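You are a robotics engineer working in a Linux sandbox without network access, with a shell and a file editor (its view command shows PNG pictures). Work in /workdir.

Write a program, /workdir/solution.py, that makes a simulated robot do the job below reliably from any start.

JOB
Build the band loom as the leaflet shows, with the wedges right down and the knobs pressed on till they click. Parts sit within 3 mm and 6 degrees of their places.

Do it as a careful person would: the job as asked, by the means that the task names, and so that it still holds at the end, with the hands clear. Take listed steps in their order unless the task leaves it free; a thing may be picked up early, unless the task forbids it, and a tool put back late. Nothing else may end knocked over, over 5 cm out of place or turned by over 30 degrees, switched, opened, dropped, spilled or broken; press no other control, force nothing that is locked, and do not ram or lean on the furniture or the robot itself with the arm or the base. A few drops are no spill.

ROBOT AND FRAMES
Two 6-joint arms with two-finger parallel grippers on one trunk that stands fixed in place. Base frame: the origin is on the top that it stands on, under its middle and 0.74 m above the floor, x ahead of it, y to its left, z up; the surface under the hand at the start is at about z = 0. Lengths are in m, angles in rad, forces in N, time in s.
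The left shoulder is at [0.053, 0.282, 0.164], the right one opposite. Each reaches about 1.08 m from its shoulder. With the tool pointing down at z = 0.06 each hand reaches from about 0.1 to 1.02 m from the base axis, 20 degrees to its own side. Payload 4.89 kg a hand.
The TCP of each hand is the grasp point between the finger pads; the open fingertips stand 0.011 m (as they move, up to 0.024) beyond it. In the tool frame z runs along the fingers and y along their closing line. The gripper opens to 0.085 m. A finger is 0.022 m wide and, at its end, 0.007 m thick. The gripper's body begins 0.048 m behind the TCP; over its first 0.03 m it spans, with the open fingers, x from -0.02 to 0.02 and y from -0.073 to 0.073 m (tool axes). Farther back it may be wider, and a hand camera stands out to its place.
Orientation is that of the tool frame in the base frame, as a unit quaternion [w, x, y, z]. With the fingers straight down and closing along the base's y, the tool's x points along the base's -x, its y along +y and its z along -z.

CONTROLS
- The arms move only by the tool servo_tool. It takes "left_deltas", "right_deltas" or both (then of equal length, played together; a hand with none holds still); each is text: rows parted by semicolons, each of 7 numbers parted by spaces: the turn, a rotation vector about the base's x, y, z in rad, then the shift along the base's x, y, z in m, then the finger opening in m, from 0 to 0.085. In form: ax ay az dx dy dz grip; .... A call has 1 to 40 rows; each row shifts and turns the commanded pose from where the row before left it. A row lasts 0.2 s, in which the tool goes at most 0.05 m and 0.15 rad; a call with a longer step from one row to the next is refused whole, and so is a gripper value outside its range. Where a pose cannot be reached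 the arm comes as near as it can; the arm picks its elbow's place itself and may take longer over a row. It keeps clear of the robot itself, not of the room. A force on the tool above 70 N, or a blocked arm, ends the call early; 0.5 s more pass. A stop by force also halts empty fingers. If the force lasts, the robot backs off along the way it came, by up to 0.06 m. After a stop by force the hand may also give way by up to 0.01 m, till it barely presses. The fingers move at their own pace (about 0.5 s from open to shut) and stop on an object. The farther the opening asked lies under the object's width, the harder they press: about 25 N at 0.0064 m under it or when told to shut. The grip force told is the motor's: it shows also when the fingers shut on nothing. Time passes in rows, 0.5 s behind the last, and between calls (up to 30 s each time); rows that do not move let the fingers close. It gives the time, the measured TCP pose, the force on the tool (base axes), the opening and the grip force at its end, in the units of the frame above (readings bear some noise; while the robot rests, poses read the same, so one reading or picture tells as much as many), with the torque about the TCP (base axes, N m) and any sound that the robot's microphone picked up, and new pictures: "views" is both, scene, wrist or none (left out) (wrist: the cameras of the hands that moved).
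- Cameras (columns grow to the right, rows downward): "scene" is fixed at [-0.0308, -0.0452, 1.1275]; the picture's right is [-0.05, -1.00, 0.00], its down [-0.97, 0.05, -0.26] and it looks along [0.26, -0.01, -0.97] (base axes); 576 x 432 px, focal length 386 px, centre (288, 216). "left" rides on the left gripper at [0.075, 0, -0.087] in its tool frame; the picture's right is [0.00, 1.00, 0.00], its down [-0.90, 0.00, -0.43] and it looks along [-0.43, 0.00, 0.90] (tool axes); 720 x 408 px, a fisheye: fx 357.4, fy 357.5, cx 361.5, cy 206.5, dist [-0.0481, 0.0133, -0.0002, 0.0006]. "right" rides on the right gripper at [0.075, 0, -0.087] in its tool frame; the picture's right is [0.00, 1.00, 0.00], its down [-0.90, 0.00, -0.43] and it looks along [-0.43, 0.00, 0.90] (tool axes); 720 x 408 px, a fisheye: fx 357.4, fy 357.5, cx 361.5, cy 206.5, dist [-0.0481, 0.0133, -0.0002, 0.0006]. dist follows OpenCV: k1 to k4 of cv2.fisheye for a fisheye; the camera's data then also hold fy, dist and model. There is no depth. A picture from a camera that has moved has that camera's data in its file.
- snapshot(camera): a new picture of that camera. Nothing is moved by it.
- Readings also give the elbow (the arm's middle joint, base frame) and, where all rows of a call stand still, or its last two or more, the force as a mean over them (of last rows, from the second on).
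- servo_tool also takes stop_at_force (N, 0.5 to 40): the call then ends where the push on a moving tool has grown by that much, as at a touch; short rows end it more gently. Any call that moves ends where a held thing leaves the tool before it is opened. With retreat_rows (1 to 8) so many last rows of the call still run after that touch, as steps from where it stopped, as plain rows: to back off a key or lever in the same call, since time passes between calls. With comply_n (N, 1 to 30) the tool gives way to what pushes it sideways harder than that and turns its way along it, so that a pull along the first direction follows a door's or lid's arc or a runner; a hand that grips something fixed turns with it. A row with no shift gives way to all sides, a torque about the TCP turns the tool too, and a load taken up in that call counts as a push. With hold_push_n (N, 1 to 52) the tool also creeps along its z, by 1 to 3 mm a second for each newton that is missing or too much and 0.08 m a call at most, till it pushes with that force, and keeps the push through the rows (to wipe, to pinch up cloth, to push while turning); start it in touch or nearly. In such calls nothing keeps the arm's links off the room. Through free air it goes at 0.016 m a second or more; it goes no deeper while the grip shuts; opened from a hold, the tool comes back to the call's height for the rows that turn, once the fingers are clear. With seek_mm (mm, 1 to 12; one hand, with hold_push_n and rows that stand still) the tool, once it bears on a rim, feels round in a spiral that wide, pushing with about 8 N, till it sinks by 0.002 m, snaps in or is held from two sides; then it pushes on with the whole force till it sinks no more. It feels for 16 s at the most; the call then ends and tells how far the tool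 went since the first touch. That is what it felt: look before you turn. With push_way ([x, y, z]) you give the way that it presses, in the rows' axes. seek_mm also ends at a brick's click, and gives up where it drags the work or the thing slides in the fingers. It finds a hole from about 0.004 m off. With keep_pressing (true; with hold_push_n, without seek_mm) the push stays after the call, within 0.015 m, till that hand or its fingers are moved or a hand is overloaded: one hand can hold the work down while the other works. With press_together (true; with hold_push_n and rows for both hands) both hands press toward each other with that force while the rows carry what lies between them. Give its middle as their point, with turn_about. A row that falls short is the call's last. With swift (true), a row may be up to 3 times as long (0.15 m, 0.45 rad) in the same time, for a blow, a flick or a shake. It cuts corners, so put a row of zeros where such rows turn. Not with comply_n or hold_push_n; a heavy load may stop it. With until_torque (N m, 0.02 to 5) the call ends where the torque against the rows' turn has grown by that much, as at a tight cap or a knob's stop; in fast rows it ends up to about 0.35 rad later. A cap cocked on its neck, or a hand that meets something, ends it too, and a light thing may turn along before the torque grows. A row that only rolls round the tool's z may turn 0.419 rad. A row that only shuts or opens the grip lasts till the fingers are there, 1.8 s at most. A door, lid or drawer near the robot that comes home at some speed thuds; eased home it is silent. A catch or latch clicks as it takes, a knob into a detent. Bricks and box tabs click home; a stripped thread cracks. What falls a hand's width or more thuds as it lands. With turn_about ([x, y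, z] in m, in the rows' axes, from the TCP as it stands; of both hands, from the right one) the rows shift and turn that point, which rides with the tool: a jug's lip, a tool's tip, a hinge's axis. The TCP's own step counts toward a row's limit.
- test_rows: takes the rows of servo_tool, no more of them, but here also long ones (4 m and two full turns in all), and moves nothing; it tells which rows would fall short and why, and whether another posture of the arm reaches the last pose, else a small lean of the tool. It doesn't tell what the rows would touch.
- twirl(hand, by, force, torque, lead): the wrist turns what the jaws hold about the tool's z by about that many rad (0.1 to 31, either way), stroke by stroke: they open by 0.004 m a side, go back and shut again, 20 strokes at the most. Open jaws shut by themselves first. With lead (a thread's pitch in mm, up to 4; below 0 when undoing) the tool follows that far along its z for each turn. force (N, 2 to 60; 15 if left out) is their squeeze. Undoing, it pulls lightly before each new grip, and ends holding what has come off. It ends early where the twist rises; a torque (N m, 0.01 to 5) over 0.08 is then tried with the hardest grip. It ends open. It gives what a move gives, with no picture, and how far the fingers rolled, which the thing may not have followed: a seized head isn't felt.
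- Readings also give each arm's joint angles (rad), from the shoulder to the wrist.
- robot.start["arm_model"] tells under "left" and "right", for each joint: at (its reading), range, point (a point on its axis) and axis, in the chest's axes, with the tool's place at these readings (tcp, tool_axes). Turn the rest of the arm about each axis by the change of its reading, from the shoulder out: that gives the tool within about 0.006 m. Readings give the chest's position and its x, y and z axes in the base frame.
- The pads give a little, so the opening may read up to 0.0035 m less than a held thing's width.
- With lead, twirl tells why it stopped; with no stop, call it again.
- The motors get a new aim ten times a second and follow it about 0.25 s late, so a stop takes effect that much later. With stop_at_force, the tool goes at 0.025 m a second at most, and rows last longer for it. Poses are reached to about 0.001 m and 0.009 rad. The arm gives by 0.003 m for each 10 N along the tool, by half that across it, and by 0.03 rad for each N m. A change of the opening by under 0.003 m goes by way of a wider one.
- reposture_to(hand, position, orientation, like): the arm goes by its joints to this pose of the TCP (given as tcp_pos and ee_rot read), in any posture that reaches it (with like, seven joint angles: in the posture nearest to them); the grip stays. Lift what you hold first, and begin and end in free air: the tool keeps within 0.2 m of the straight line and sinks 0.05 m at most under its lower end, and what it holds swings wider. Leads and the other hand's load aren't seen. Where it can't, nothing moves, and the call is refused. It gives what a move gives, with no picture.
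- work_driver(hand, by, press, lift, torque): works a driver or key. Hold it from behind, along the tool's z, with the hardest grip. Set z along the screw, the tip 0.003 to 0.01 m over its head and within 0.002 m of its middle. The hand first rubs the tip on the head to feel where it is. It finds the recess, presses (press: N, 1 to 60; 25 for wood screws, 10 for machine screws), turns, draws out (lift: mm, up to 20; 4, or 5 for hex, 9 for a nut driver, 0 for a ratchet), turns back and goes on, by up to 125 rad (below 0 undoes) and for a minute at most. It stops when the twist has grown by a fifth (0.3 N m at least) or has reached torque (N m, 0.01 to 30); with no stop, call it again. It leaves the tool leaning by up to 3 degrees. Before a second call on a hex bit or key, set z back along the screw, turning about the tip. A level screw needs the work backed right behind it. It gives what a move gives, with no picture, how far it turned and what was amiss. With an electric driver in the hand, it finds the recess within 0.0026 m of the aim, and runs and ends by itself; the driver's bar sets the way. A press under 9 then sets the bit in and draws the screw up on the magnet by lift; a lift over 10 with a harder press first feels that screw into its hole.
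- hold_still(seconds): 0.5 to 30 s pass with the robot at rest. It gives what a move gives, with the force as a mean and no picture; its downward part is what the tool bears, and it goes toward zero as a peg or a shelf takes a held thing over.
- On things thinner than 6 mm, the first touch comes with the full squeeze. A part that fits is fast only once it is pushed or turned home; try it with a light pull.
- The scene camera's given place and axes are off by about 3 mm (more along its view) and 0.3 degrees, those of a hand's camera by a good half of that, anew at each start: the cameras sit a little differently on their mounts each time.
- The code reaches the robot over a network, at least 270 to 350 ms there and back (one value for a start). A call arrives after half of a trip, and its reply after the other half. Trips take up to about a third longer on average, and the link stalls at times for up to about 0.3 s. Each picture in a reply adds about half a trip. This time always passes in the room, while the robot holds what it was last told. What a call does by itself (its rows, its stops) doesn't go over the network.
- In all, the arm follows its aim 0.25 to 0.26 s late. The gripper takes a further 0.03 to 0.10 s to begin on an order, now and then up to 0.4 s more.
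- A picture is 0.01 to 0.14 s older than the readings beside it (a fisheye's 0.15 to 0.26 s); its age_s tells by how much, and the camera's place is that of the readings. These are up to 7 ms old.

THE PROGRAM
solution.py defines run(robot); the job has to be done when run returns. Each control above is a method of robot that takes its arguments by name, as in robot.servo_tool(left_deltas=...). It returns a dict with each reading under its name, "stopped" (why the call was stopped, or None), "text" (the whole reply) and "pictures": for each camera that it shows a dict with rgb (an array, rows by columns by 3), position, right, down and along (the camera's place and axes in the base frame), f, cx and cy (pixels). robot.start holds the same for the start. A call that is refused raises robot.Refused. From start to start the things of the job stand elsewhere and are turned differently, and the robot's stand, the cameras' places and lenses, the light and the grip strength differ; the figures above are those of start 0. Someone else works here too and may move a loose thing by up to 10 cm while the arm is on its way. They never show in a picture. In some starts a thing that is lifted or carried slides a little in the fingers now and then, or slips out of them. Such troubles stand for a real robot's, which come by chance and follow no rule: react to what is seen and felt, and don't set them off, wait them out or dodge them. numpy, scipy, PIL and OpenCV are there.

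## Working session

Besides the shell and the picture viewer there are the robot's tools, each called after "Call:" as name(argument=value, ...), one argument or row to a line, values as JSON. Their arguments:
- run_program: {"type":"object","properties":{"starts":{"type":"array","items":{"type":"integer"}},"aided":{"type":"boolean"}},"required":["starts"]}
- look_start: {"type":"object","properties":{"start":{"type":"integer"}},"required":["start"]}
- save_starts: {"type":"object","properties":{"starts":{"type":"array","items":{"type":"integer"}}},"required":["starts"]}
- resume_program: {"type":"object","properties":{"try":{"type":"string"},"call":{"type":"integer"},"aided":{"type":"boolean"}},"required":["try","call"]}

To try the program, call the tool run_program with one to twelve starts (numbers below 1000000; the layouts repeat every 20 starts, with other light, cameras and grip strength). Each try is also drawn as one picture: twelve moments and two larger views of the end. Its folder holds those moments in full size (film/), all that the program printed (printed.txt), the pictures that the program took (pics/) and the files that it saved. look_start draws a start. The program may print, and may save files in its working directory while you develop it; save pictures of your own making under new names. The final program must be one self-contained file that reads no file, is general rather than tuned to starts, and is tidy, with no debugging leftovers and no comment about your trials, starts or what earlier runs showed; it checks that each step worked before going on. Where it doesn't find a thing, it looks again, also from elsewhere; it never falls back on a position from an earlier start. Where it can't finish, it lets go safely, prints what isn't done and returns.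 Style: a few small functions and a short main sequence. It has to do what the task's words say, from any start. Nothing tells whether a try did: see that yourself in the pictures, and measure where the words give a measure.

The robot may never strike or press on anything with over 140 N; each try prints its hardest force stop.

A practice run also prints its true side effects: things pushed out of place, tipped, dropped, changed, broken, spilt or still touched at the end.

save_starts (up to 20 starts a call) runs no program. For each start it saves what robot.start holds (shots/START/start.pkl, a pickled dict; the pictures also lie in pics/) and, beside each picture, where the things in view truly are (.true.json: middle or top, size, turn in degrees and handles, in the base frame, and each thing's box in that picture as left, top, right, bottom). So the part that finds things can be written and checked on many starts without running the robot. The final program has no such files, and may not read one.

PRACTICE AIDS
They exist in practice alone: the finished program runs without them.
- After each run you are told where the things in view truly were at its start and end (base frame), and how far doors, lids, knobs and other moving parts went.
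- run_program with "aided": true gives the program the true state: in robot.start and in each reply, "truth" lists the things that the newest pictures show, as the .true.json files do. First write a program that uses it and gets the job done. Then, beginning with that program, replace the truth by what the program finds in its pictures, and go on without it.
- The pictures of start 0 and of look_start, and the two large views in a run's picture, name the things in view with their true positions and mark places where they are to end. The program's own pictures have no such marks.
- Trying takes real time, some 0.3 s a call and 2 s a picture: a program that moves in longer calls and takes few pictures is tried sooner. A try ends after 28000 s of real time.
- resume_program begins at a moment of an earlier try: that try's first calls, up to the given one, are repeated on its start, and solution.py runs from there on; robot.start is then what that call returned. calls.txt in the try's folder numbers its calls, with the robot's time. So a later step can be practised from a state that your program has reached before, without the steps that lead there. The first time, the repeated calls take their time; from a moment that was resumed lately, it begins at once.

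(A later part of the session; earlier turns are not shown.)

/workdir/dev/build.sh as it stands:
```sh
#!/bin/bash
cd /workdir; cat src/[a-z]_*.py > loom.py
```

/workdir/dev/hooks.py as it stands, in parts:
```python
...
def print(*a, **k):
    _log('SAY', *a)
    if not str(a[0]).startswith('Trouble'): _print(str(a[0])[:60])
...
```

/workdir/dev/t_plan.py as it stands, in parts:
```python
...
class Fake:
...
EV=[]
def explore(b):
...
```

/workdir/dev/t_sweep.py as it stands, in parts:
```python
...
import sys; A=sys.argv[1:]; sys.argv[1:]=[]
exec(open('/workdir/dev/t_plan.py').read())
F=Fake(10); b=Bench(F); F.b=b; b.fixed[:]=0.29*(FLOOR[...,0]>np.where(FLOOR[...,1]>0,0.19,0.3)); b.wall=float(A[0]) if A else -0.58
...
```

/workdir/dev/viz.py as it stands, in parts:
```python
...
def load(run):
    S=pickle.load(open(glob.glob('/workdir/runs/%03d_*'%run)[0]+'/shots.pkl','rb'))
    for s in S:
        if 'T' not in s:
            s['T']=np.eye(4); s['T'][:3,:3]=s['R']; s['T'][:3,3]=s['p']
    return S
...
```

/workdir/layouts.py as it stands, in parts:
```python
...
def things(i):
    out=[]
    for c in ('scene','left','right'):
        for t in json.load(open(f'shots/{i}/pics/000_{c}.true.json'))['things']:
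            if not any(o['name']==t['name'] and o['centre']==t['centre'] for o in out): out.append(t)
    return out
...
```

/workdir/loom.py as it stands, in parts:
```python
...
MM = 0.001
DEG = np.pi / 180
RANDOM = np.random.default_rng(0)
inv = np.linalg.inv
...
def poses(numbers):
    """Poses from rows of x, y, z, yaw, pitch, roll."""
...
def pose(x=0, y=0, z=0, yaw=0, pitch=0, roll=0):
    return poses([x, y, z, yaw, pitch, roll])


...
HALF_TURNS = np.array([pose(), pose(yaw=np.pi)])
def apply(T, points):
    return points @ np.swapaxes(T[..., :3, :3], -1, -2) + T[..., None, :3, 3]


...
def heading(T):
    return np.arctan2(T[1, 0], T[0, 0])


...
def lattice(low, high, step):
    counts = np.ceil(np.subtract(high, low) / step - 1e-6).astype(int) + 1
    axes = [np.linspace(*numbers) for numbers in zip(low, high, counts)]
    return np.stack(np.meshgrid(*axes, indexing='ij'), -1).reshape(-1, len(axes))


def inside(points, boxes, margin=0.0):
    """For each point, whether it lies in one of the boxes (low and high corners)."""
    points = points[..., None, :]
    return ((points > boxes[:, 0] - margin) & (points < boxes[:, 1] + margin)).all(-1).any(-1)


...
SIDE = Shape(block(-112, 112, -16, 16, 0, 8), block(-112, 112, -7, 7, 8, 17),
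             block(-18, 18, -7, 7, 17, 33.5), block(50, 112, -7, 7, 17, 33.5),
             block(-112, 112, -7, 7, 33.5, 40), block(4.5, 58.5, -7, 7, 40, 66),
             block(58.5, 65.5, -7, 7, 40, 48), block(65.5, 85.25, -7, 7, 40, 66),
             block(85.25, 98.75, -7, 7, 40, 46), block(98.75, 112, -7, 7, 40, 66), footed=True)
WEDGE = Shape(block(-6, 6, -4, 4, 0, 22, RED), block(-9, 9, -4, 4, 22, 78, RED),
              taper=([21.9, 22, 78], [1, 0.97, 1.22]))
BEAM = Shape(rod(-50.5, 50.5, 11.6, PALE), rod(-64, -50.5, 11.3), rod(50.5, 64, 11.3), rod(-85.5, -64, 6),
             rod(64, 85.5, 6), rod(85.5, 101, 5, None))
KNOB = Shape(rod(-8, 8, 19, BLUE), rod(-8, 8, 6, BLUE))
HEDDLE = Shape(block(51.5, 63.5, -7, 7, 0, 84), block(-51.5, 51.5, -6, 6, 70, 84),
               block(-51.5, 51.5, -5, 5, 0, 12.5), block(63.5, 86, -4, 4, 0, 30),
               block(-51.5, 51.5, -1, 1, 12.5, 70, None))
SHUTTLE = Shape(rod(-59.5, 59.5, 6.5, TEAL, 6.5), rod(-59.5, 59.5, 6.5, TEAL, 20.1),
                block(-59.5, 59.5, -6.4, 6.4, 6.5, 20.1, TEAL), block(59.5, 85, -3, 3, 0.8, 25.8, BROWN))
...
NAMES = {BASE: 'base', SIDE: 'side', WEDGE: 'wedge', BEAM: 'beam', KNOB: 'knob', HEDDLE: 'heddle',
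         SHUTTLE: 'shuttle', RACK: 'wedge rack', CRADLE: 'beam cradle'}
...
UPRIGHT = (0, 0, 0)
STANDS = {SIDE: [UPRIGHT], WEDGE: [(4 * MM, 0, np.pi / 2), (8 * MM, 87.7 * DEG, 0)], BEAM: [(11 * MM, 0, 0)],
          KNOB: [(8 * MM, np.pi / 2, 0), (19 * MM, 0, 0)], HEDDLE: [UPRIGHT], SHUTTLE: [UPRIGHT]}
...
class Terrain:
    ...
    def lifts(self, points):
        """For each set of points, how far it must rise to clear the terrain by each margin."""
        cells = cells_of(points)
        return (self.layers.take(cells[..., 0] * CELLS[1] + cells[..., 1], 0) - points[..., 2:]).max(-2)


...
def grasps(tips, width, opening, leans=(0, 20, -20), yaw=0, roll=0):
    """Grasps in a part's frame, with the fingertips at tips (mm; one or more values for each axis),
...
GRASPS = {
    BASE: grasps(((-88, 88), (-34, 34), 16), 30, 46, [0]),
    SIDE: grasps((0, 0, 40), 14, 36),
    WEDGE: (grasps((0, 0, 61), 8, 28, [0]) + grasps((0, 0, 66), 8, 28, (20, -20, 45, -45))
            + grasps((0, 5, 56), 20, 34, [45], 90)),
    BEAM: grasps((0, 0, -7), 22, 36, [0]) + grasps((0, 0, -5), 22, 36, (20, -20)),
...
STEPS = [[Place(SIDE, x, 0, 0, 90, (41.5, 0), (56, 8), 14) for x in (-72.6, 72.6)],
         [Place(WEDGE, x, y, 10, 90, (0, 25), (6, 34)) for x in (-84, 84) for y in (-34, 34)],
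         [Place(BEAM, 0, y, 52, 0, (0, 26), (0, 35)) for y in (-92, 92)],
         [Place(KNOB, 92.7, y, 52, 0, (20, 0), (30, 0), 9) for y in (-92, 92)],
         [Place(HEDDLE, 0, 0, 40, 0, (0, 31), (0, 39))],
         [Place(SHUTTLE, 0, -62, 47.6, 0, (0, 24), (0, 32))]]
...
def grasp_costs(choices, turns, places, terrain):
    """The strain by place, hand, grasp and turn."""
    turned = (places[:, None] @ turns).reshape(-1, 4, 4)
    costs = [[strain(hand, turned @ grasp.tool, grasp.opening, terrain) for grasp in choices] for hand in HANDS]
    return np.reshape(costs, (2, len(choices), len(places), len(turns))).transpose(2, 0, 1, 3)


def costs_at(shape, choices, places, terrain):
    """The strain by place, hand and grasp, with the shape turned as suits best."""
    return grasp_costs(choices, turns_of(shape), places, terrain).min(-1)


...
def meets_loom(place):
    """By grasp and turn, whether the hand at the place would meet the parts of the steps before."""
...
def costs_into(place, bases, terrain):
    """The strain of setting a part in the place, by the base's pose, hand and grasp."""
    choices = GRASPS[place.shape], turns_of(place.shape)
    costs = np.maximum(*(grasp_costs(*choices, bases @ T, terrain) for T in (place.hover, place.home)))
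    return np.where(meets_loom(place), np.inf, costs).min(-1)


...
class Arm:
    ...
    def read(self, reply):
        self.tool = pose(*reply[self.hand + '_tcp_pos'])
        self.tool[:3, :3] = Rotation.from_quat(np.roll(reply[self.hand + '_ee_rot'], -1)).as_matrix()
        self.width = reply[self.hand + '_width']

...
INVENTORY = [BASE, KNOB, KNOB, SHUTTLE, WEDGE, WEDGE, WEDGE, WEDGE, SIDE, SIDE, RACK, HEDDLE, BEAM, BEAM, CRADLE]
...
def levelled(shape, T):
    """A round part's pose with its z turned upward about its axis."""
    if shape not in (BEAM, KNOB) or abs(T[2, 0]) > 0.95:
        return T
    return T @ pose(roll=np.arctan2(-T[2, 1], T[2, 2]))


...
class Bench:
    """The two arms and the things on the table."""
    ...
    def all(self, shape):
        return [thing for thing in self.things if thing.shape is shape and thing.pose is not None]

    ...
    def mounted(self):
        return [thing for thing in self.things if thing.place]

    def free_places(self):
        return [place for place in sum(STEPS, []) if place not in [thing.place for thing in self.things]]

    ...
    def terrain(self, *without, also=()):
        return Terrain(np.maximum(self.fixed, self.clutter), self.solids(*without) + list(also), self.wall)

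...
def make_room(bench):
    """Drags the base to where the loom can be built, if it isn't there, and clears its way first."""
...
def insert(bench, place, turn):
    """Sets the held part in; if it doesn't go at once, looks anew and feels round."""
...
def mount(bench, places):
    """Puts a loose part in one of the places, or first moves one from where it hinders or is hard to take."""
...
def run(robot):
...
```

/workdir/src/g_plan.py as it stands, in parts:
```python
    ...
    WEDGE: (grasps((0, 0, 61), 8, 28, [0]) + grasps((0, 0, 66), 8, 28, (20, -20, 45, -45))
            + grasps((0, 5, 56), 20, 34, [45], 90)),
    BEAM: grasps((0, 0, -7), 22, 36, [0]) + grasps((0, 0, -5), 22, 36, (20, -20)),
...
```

```bash
cd /workdir; cat > dev/t_drop.py <<'E'
"""Monte-Carlo of drop recovery in the mock: t_drop.py SAMPLES LAYOUT.."""
import sys; A=sys.argv[1:]; sys.argv[1:]=[]
exec(open('/workdir/dev/t_plan.py').read())
loom.put_aside=_pa; N=int(A[0]); RNG=np.random.default_rng(int(os.environ.get('SEED',1)))
ONLY=os.environ.get('ONLY')
TAB={SIDE:[UPRIGHT,(16*MM,0,98*DEG),(16*MM,0,-98*DEG)],WEDGE:STANDS[WEDGE]+STANDS[WEDGE][:1],BEAM:STANDS[BEAM],KNOB:STANDS[KNOB],HEDDLE:[UPRIGHT]+[(7*MM,0,np.pi/2)]*2,SHUTTLE:[UPRIGHT]+[(6*MM,0,np.pi/2)]*2}
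def snapshots(i):
    global I,ASIDE
    f='/tmp/snap%d.pkl'%i; I=i; ASIDE=[]
    if not os.path.exists(f):
        S=[]; r0=loom.route
        def r1(hand,start,goal,hull,terrain,load):
            r=r0(hand,start,goal,hull,terrain,load)
            if load is not None: S.append(dict(things=[(t.pose,t.place and sum(STEPS,[]).index(t.place),t.clicked) for t in B.things],held=B.things.index(B.arm.held),path=np.array(r)@B.arm.offset,room=B.has_room,site=B.site))
            return r
        loom.route=r1; loom.run(Fake(i)); loom.route=r0; pickle.dump(S,open(f,'wb'))
    return pickle.load(open(f,'rb'))
for i in map(int,A[1:]):
    S=[s for s in snapshots(i) if not ONLY or NAMES[INVENTORY[s['held']]] in ONLY]
    for k in range(N):
        s=S[RNG.integers(len(S))]; F=Fake(i); b=Bench(F); b.explore()
        for t,(T,p,c) in zip(b.things,s['things']): t.pose,t.place,t.clicked,t.seen=T,None if p is None else sum(STEPS,[])[p],c,True
        t=b.things[s['held']]; T=s['path'][RNG.integers(len(s['path'])//6,len(s['path']))]; sh=t.shape; rest=TAB[sh][RNG.integers(len(TAB[sh]))]
        c=apply(T,sh.middle[None])[0]; ter=b.terrain(t); pts=np.vstack([lattice(*bx,5*MM) for bx in sh.boxes])
        for tries in range(3000):
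            yaw=RNG.uniform(-np.pi,np.pi) if sh in (WEDGE,KNOB) else heading(T)+RNG.normal()*(0.15+tries*0.002)
            P=pose(0,0,rest[0],yaw,*rest[1:]); P[:2,3]=c[:2]+RNG.normal(size=2)*(0.012+tries*0.0002)-apply(P,sh.middle[None])[0,:2]
            h=ter.lifts(apply(P,pts)*[1,1,0])[0]
            if h<=0: break
            if abs(h-0.027)<0.001 and inside(apply(inv(b.base.pose)@P,sh.middle[None])*[1,1,0],np.array([[[-0.055,-0.06,-1],[0.055,0.06,1]]]))[0]: P[2,3]+=0.032; break
        t.pose=levelled(sh,P); P0=t.pose; EV.clear(); t0=time.time(); ASIDE=[]; res='ok'; b.site=s['site']; b.has_room=bool(b.mounted()); n0=len(b.mounted())
        def step(b):
            if not b.has_room: make_room(b)
            while not t.place:
                free=b.free_places(); loom.mount(b,[p for p in free if p.shape is free[0].shape])
        try: step(b)
        except Trouble as e: res='FAIL '+str(e); pickle.dump(dict(i=i,s=s,P=P0),open('/tmp/fail_%d_%d.pkl'%(i,k),'wb'))
        except Exception: res='CRASH '+traceback.format_exc()[-400:]
        print(i,k,NAMES[sh],'rest',np.round(np.array(rest)*[1000,57.3,57.3]).astype(int),'at',(P0[:3,3]*1000).round().astype(int),''.join(EV),res,'%.0fs'%(time.time()-t0),flush=True)
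E
export OMP_NUM_THREADS=1; (timeout 1500 python3 dev/t_drop.py 14 0 1 2 3 4 > /tmp/d1.txt 2>&1 &); timeout 560 python3 dev/t_drop.py 14 12 17 > /tmp/d2.txt 2>&1; cut -c1-200 /tmp/d1.txt /tmp/d2.txt
```

```text
The loom is built.
0 0 beam rest [11  0  0] at [ 187 -285   11]  Rbe/30^45* Rbe^109 ok 6s
0 1 wedge rest [ 4  0 90] at [264 127   4]  Lwe^84 Lwe^84 Lwe^48* Lwe/44^27* Lwe^28* Lwe^29* Lwe^29* Lwe^27* FAIL no good spot was found for the wedge 30s
0 2 beam rest [11  0  0] at [ 383 -217   11]  Rbe^91 ok 2s
0 3 side rest [ 16   0 -98] at [ 294 -219   16] site 0,0,0 Lsi^12 Rsi^158^158* Lsi^74 ok 38s
0 4 wedge rest [ 4  0 90] at [186  78   4]  Lwe^84* Lwe/44^33* Lwe^28* Lwe^29* Lwe^28* Lwe^28* FAIL no good spot was found for the wedge 23s
0 5 wedge rest [ 8 88  0] at [303 109   8]  Lwe^84 Lwe^86 Lwe^54* Lwe/42^87 ok 9s
0 6 wedge rest [ 4  0 90] at [179  80   4]  Lwe^86 Lwe^82* Lwe/44^28* Lwe^32* Lwe^33* Lwe^28* Lwe^27* FAIL no good spot was found for the wedge 20s
0 7 wedge rest [ 4  0 90] at [195 -67   4]  Lwe^85 FAIL there is no way to move the wedge 4s
0 8 wedge rest [ 4  0 90] at [ 348 -162    4]  Rwe^48* Rwe/45^32* Rwe^33* Rwe^28* Rwe^29* Rwe^28* FAIL no good spot was found for the wedge 18s
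0 9 beam rest [11  0  0] at [418 -97  11]  Rbe^97 ok 1s
0 10 knob rest [ 8 90  0] at [346 167   8]  Lkn/44^43* Lkn^107 ok 7s
0 11 wedge rest [ 8 88  0] at [317  90   8]  Lwe^82 Lwe^84 Lwe^86 Lwe^27* Lwe/42^111 ok 12s
0 12 side rest [ 16   0 -98] at [ 257 -205   16] site 0,0,0 Lsi^12 Rsi^158^158* Lsi^74 ok 31s
0 13 wedge rest [ 8 88  0] at [314 107   8]  Lwe^82 Lwe^84 Lwe^86 Lwe^41* Lwe/42^87 ok 12s
The loom is built.
1 0 wedge rest [ 4  0 90] at [254 195   4]  Lwe^83 Lwe^85 FAIL there is no way to move the wedge 6s
The loom is built.
12 0 beam rest [11  0  0] at [265 -92  11]  Rbe^90 ok 2s
12 1 knob rest [ 8 90  0] at [413 -15   8]  Rkn/44^73* Rkn^72 ok 8s
12 2 wedge rest [ 4  0 90] at [419 180   4]  Lwe^83 Lwe^83 Lwe^86 Lwe^107* Lwe^28* Lwe^33* Lwe^28* Lwe^28* Lwe^28* FAIL no good spot was found for the wedge 36s
12 3 beam rest [11  0  0] at [ 246 -133   11]  Lbe^108 ok 1s
12 4 knob rest [19  0  0] at [473  64  19]  Lkn^72 ok 2s
12 5 heddle rest [0 0 0] at [469 369   0]  Lhe^111 ok 2s
12 6 side rest [0 0 0] at [ 86 113   0]  Lsi^9 ok 2s
12 7 knob rest [19  0  0] at [432 -45  19]  Rkn^72 ok 1s
12 8 side rest [0 0 0] at [ 86 133   0]  Lsi^9 ok 1s
12 9 wedge rest [ 4  0 90] at [403 259   4]  Lwe^83 Lwe^87 Lwe^49* Lwe^36* Lwe^28* Lwe^28* Lwe^28* Lwe^27* FAIL no good spot was found for the wedge 30s
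12 10 side rest [16  0 98] at [ 352 -136   16] site 0,0,0 Lsi/19^38 Rsi^158^158* Rsi^40 ok 33s
12 11 knob rest [19  0  0] at [442 -93  19]  Rkn^72 ok 1s
12 12 knob rest [19  0  0] at [440 -98  19]  Rkn^72 ok 1s
12 13 wedge rest [ 8 88  0] at [450 227   8]  Lwe^54* Lwe/42^104 ok 5s
The loom is built.
17 0 beam rest [11  0  0] at [317 -44  11]  Lbe^91 ok 1s
17 1 wedge rest [ 4  0 90] at [438 268   4]  Lwe/19^84 Lwe^84* Lwe/45^102 ok 6s
17 2 heddle rest [ 7  0 90] at [406 496   7]  Lhe/19^160^165* Lhe^111 ok 4s
17 3 knob rest [ 8 90  0] at [429  20   8]  Rkn^88* Lkn/44^75 ok 7s
17 4 knob rest [19  0  0] at [392 -53  19]  Rkn^72 ok 1s
17 5 shuttle rest [ 6  0 90] at [ 376 -164    6]  Rsh^163^165* Rsh^110 ok 5s
17 6 heddle rest [0 0 0] at [361 432   0]  Lhe^145 ok 1s
17 7 wedge rest [ 8 88  0] at [352   2   8]  Lwe/19^85 Rwe^49* Rwe/42^85 ok 6s
17 8 knob rest [ 8 90  0] at [380 -79   8]  Rkn/45^72 ok 1s
17 9 wedge rest [ 8 88  0] at [344 279   8]  Lwe^85 Lwe^82 Lwe/20^107 Lwe/22^57* Lwe/42^104 ok 11s
17 10 knob rest [ 8 90  0] at [416 -25   8]  Lkn/45^87 ok 1s
17 11 knob rest [ 8 90  0] at [427   2   8] site 5,6,-8 Lba Rkn/45^33* Lsi^41 Lsi^10 Lwe^82 Lwe^84 Lwe^86 Lwe/20^83 Lbe^88 Lbe^88 Rkn^72 Rkn^92* Lkn/44^75 ok 49s
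17 12 wedge rest [ 4  0 90] at [294 253   4]  Lwe^64* Lwe/44^85 ok 4s
17 13 shuttle rest [ 6  0 90] at [ 365 -115    6]  Rsh^163^165* Rsh^144 ok 5s
```

```bash
cd /workdir; pkill -f t_drop; cat > /tmp/w.py <<'E'
import sys; A=sys.argv[1:]; sys.argv[1:]=['1']
exec(open('/workdir/dev/t_drop.py').read())
np.set_printoptions(linewidth=200,precision=1,suppress=True)
for i in map(int,A):
    S=snapshots(i); s=[s for s in S if INVENTORY[s['held']] is WEDGE][-1]; F=Fake(i); b=Bench(F); b.explore()
    for t,(T,p,c) in zip(b.things,s['things']): t.pose,t.place,t.clicked,t.seen=T,None if p is None else sum(STEPS,[])[p],c,True
    print(i,'base',b.base.pose[:2,3]*1000,heading(b.base.pose)/DEG)
    G=grasps((0,5,56),20,34,[45],90)+grasps((0,6.5,60),20,34,[32],90)+grasps((0,3,56),20,34,[58],90)+grasps((0,0,66),8,28,(45,-45))
    ter=b.terrain(*b.all(WEDGE))
    for p in STEPS[1]:
        c=np.maximum(*(grasp_costs(G,HALF_TURNS,(b.base.pose@T)[None],ter) for T in (p.hover,p.home)))[0]
        print('  ',p.home[:2,3]*1000,c.min(-1).reshape(2,-1,2).min(-1).ravel(), meets_loom(p)[-2:].ravel())
E
OMP_NUM_THREADS=1 python3 /tmp/w.py 0 1 12 17
```

```text
Traceback (most recent call last):
  File "/tmp/w.py", line 2, in <module>
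    exec(open('/workdir/dev/t_drop.py').read())
    ~~~~^^^^^^^^^^^^^^^^^^^^^^^^^^^^^^^^^^^^^^^
  File "<string>", line 3, in <module>
  File "<string>", line 1, in <module>
ModuleNotFoundError: No module named 't_lay'
```

```bash
cd /workdir; export PYTHONPATH=/workdir/dev; OMP_NUM_THREADS=1 python3 /tmp/w.py 0 1 12 17
```

```text
Traceback (most recent call last):
  File "/tmp/w.py", line 2, in <module>
    exec(open('/workdir/dev/t_drop.py').read())
    ~~~~^^^^^^^^^^^^^^^^^^^^^^^^^^^^^^^^^^^^^^^
  File "<string>", line 3, in <module>
  File "<string>", line 1, in <module>
  File "/workdir/dev/t_lay.py", line 1, in <module>
    from viz import *
  File "/workdir/dev/viz.py", line 2, in <module>
    from loom import *
  File "/workdir/loom.py", line 13, in <module>
    import cv2
ModuleNotFoundError: No module named 'cv2'
```

```bash
cd /workdir; cp /tmp/w.py dev/tmp_w.py; OMP_NUM_THREADS=1 python3 dev/tmp_w.py 0 1 12 17
```

```text
1 base [301.  45.] -95.0
   [-84. -34.] [inf 3.4 inf 6.1 6.1 inf 6.  inf 6.5 6.5] [False  True False  True]
   [-84.  34.] [3.1 2.1 4.8 6.1 6.1 inf 5.9 inf 6.4 6.4] [False  True False  True]
   [ 84. -34.] [2.2 1.8 4.7 6.2 6.2 inf 3.  inf 6.1 6.1] [ True False  True False]
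   [84. 34.] [inf 2.8 inf 6.2 6.2 4.7 2.  inf 6.1 6.1] [ True False  True False]
```

```bash
cd /workdir; cat > /tmp/e5.py <<'E'
import sys; sys.path.insert(0,'/workdir/dev'); from sub import *
sub('src/g_plan.py',"+ grasps((0, 5, 56), 20, 34, [45], 90)),","+ grasps((0, 5, 56), 20, 32, [45], 90) + grasps((0, 6.5, 56), 20, 32, [31], 90)),")
E
python3 /tmp/e5.py; bash dev/build.sh; export OMP_NUM_THREADS=1 ONLY=wedge; (timeout 560 python3 dev/t_drop.py 14 0 1 > /tmp/d1.txt 2>&1 &); timeout 560 python3 dev/t_drop.py 14 12 14 > /tmp/d2.txt 2>&1; cut -c1-200 /tmp/d1.txt /tmp/d2.txt
```

```text
0 0 wedge rest [ 4  0 90] at [319 114   4]  Lwe^84 Lwe^86 Lwe^45* Lwe/59^86 ok 19s
0 1 wedge rest [ 8 88  0] at [268 -67  40]  Rwe^85* Rwe/42^85 ok 8s
0 2 wedge rest [ 4  0 90] at [293 175   4]  Lwe^84 Lwe^85 Lwe^44* Lwe/44^27* Lwe/59^87 ok 19s
0 3 wedge rest [ 4  0 90] at [377  77   4]  Lwe^84 Lwe^85 FAIL there is no way to move the wedge 12s
0 4 wedge rest [ 8 88  0] at [250 -89  40]  Lwe^86 Rwe^104* Rwe/42^85 ok 10s
0 5 wedge rest [ 4  0 90] at [145 101   4]  Lwe^86 Lwe^48* Lwe^27* Lwe^29* Lwe^47* Lwe/59^89 ok 33s
0 6 wedge rest [ 8 88  0] at [ 343 -158    8]  FAIL there is no way to move the wedge 4s
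0 7 wedge rest [ 4  0 90] at [ 301 -166    4]  Lwe^86 FAIL there is no way to move the wedge 8s
0 8 wedge rest [ 4  0 90] at [279 159   4]  Lwe^84 Lwe^86 Lwe^49* Lwe/59^86 ok 16s
0 9 wedge rest [ 4  0 90] at [317  87   4]  Lwe^84 Lwe^86 Lwe^62* Lwe/59^110 ok 19s
0 10 wedge rest [ 8 88  0] at [338 118   8]  Lwe^84 Lwe^86 Lwe^38* Lwe/42^86 ok 16s
0 11 wedge rest [ 8 88  0] at [170  55   8]  Lwe^82* Rwe/42^87 ok 8s
0 12 wedge rest [ 8 88  0] at [202 -51   8]  Lwe^86 Lwe^104* Lwe/42^90 ok 12s
0 13 wedge rest [ 4  0 90] at [146  74   4]  Lwe^86 Lwe/45^41* Lwe/58^86 ok 9s
1 0 wedge rest [ 4  0 90] at [427 296   4]  Lwe^106 Rwe/44^89 ok 5s
1 1 wedge rest [ 4  0 90] at [337 200   4]  Lwe^84 Lwe^84 Lwe^45* Lwe/59^86 ok 16s
1 2 wedge rest [ 8 88  0] at [344 271   8]  Lwe^84 Lwe^84 Lwe^36* Lwe/42^87 ok 14s
1 3 wedge rest [ 4  0 90] at [415 268   4]  Lwe^82 Lwe^82 Lwe^85 Rwe/45^86 ok 16s
1 4 wedge rest [ 4  0 90] at [221  -5  36]  Lwe^141* Lwe/45^113 ok 7s
1 5 wedge rest [ 8 88  0] at [368 262   8]  Lwe^86 Lwe^27* Lwe/42^88 ok 11s
1 6 wedge rest [ 4  0 90] at [426 236   4]  Lwe^82 Lwe^82 Lwe^86 Lwe^46* Lwe/58^86 ok 22s
1 7 wedge rest [ 4  0 90] at [430 245   4]  Lwe^85 Lwe^48* Lwe/59^86 ok 10s
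1 8 wedge rest [ 4  0 90] at [298 -50   4]  Lwe^84 Rwe^82* Rwe/44^85 ok 13s
1 9 wedge rest [ 4  0 90] at [407 227   4]  Lwe^82 Lwe^82 Lwe^85 Lwe^47* Lwe/58^85 ok 25s
1 10 wedge rest [ 4  0 90] at [211 199   4]  Lwe/45^88 ok 2s
1 11 wedge rest [ 8 88  0] at [352 246   8]  Lwe^82 Lwe^84 Lwe^84 Lwe^36* Lwe/42^88 ok 22s
1 12 wedge rest [ 4  0 90] at [347 230   4]  Lwe^84 Lwe^82 Lwe^83 Lwe/44^48* Lwe/58^87 ok 20s
1 13 wedge rest [ 4  0 90] at [248 150   4]  Rwe^105* Rwe/59^83 ok 7s
12 0 wedge rest [ 4  0 90] at [441 192   4]  Lwe^83 Lwe^86 Lwe^27* Lwe^28* Lwe^28* Lwe^27* Lwe^28* Lwe^28* FAIL no good spot was found for the wedge 47s
12 1 wedge rest [ 8 88  0] at [214  93  40]  FAIL there is no way to move the wedge 4s
12 2 wedge rest [ 4  0 90] at [162 110   4]  Lwe^85 Lwe^109* Lwe/58^105 ok 11s
12 3 wedge rest [ 8 88  0] at [302 146   8]  Lwe^85 Rwe^49* Lwe/42^91 ok 12s
12 4 wedge rest [ 4  0 90] at [408 229   4]  Lwe^83 Lwe^85 Lwe^52* Lwe^28* Lwe^28* Lwe^29* Lwe^36* Lwe^33* FAIL no good spot was found for the wedge 45s
12 5 wedge rest [ 8 88  0] at [408 238   8]  Lwe^83 Lwe^87 Lwe^109* Lwe/42^106 ok 16s
12 6 wedge rest [ 8 88  0] at [384 161   8]  Lwe^83 Lwe^83 Lwe^87 Lwe^58* Lwe/42^106 ok 25s
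12 7 wedge rest [ 8 88  0] at [310 216   8]  Lwe^108* Lwe/42^106 ok 8s
12 8 wedge rest [ 4  0 90] at [406 256   4]  Lwe^84 Lwe^83 Lwe^87 Lwe/44^109* Lwe/59^106 ok 20s
12 9 wedge rest [ 4  0 90] at [385 215   4]  Lwe^83 Lwe^86 Lwe^110* Lwe/59^107 ok 15s
12 10 wedge rest [ 8 88  0] at [288 185   8]  Lwe^142* Lwe/42^104 ok 9s
12 11 wedge rest [ 4  0 90] at [317 282   4]  Lwe^85 Lwe^110* Lwe/59^110 ok 10s
12 12 wedge rest [ 4  0 90] at [281 116  36]  Lwe^105* Lwe^29* Lwe^111* Lwe/58^107 ok 19s
12 13 wedge rest [ 8 88  0] at [339 225   8]  Lwe^86 Lwe^48* Lwe/42^105 ok 10s
The loom is built.
14 0 wedge rest [ 8 88  0] at [ 188 -141    8]  Rwe^86 Rwe^55* Rwe/42^105 ok 10s
14 1 wedge rest [ 4  0 90] at [ 281 -137    4]  Rwe^84 Rwe^84 Lwe^44* Rwe/58^115 ok 15s
14 2 wedge rest [ 8 88  0] at [ 124 -171    8]  Rwe/22^45* Rwe/42^109 ok 7s
14 3 wedge rest [ 8 88  0] at [ 389 -235    8]  Rwe^84 Rwe^84 Rwe^86 Rwe/42^29* Rwe/42^103 ok 20s
14 4 wedge rest [ 8 88  0] at [ 219 -165    8]  Rwe^84 Rwe^86 Lwe^45* Rwe/42^86 ok 16s
14 5 wedge rest [ 8 88  0] at [ 272 -406   40]  FAIL there is no way to move the wedge 4s
14 6 wedge rest [ 4  0 90] at [ 350 -161    4]  Rwe^84 Rwe^84 Rwe^85 FAIL there is no way to move the wedge 20s
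14 7 wedge rest [ 4  0 90] at [ 370 -129    4]  Rwe^84 Rwe^84 Rwe^85 Rwe^56* Rwe/45^87* Rwe/59^105 ok 26s
14 8 wedge rest [ 8 88  0] at [ 345 -129    8]  Rwe^84 Rwe^84 Rwe^85 Rwe^37* Rwe/42^100 ok 23s
14 9 wedge rest [ 4  0 90] at [ 368 -159    4]  Rwe^84 Rwe^84 Rwe^83 Rwe^44* Rwe/44^66* Rwe/58^108 ok 27s
14 10 wedge rest [ 4  0 90] at [ 225 -222    4]  Rwe^84 Rwe^83 Rwe/44^44* Rwe/58^108 ok 13s
```

```bash
cd /workdir; cat > dev/tmp_w.py <<'E'
import sys; AA=sys.argv[1:]; sys.argv[1:]=['1']
exec(open('/workdir/dev/t_drop.py').read())
np.set_printoptions(linewidth=200,precision=1,suppress=True)
for i in map(int,AA):
    S=snapshots(i); s=[s for s in S if INVENTORY[s['held']] is WEDGE][-1]; F=Fake(i); b=Bench(F); b.explore()
    for t,(T,p,c) in zip(b.things,s['things']): t.pose,t.place,t.clicked,t.seen=T,None if p is None else sum(STEPS,[])[p],c,True
    print(i,'base',b.base.pose[:2,3]*1000,heading(b.base.pose)/DEG)
    for p in STEPS[1]:
        ter=b.terrain(*[w for w in b.all(WEDGE) if w.place in (p,None)])
        print('  ',p.home[:2,3]*1000,costs_into(p,b.base.pose[None],ter)[0][:,6:].ravel())
    n=RANDOM.uniform([0.1,-0.8,0,-np.pi,0,0],[0.52,0.6,0,np.pi,0,0],(3000,6)); n[:,[2,4,5]]=STANDS[WEDGE][0]
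    print('   feasible share',(np.isfinite(costs_at(WEDGE,GRASPS[WEDGE][-4:],poses(n),ter)).mean(0)*100).ravel())
E
OMP_NUM_THREADS=1 python3 dev/tmp_w.py 0 12 14 17
```

```text
0 base [288.5 -33.3] -100.97956060824936
   [-84. -34.] [6.1 7.  7.  6.1 3.7 3.7 3.3 3.3 6.2 6.2 6.2 6.2 inf inf 3.5 4.1]
   [-84.  34.] [6.1 6.3 6.3 6.1 2.1 2.1 2.6 2.6 6.2 6.4 6.4 6.2 inf inf inf inf]
   [ 84. -34.] [6.9 7.1 7.1 6.9 5.4 inf 3.8 4.7 6.1 7.  7.  6.1 inf inf inf inf]
   [84. 34.] [6.8 7.4 7.4 6.8 inf inf inf inf 6.1 6.9 6.9 6.1 inf inf inf inf]
   feasible share [6.2 9.  0.  5.2 5.6 9.2 0.  3.8]
12 base [274.3  55.8] 7.096699822340505
   [-84. -34.] [6.1 7.8 7.8 6.1 inf inf inf inf 7.8 7.8 7.8 7.8 inf inf inf inf]
   [-84.  34.] [6.1 7.6 7.6 6.1 inf inf inf inf 6.8 6.8 6.8 6.8 inf inf inf inf]
   [ 84. -34.] [6.8 6.8 6.8 6.8 2.1 3.  2.6 3.  6.1 6.1 6.1 6.1 2.2 3.5 2.7 3.5]
   [84. 34.] [6.1 6.5 6.5 6.1 3.1 4.4 2.6 3.5 6.3 6.3 6.3 6.3 3.4 4.4 2.9 3.3]
   feasible share [4.7 9.2 0.  4.2 4.9 8.3 0.  3.9]
14 base [ 302.4 -352.4] 78.46053166018046
   [-84. -34.] [inf inf inf inf inf inf inf inf 6.1 inf inf 6.1 4.5 4.5 3.5 3.5]
   [-84.  34.] [inf inf inf inf inf inf inf inf 6.1 8.  8.  6.1 inf inf inf inf]
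   [ 84. -34.] [inf inf inf inf inf 4.2 inf 4.2 6.1 inf inf 6.1 2.1 2.1 2.6 2.6]
   [84. 34.] [inf inf inf inf 5.3 5.3 3.8 3.3 6.1 inf inf 6.1 3.1 3.1 2.6 2.6]
   feasible share [ 8.1 10.8  0.   4.9  8.2 12.7  0.   4.3]
17 base [291. 102.] -89.99999999999999
   [-84. -34.] [6.1 inf inf 6.1 inf inf inf inf inf inf inf inf inf inf inf inf]
   [-84.  34.] [6.1 inf inf 6.1 3.9 3.9 4.  4.  7.5 7.5 7.5 7.5 inf inf inf inf]
   [ 84. -34.] [6.1 6.9 6.9 6.1 2.1 3.1 2.6 3.  6.1 6.8 6.8 6.1 3.6 3.6 inf inf]
   [84. 34.] [6.1 6.1 6.1 6.1 2.5 2.7 2.6 2.6 6.1 6.8 6.8 6.1 2.4 2.4 2.6 2.6]
   feasible share [4.8 8.1 0.  2.8 4.1 7.1 0.  2.7]
```

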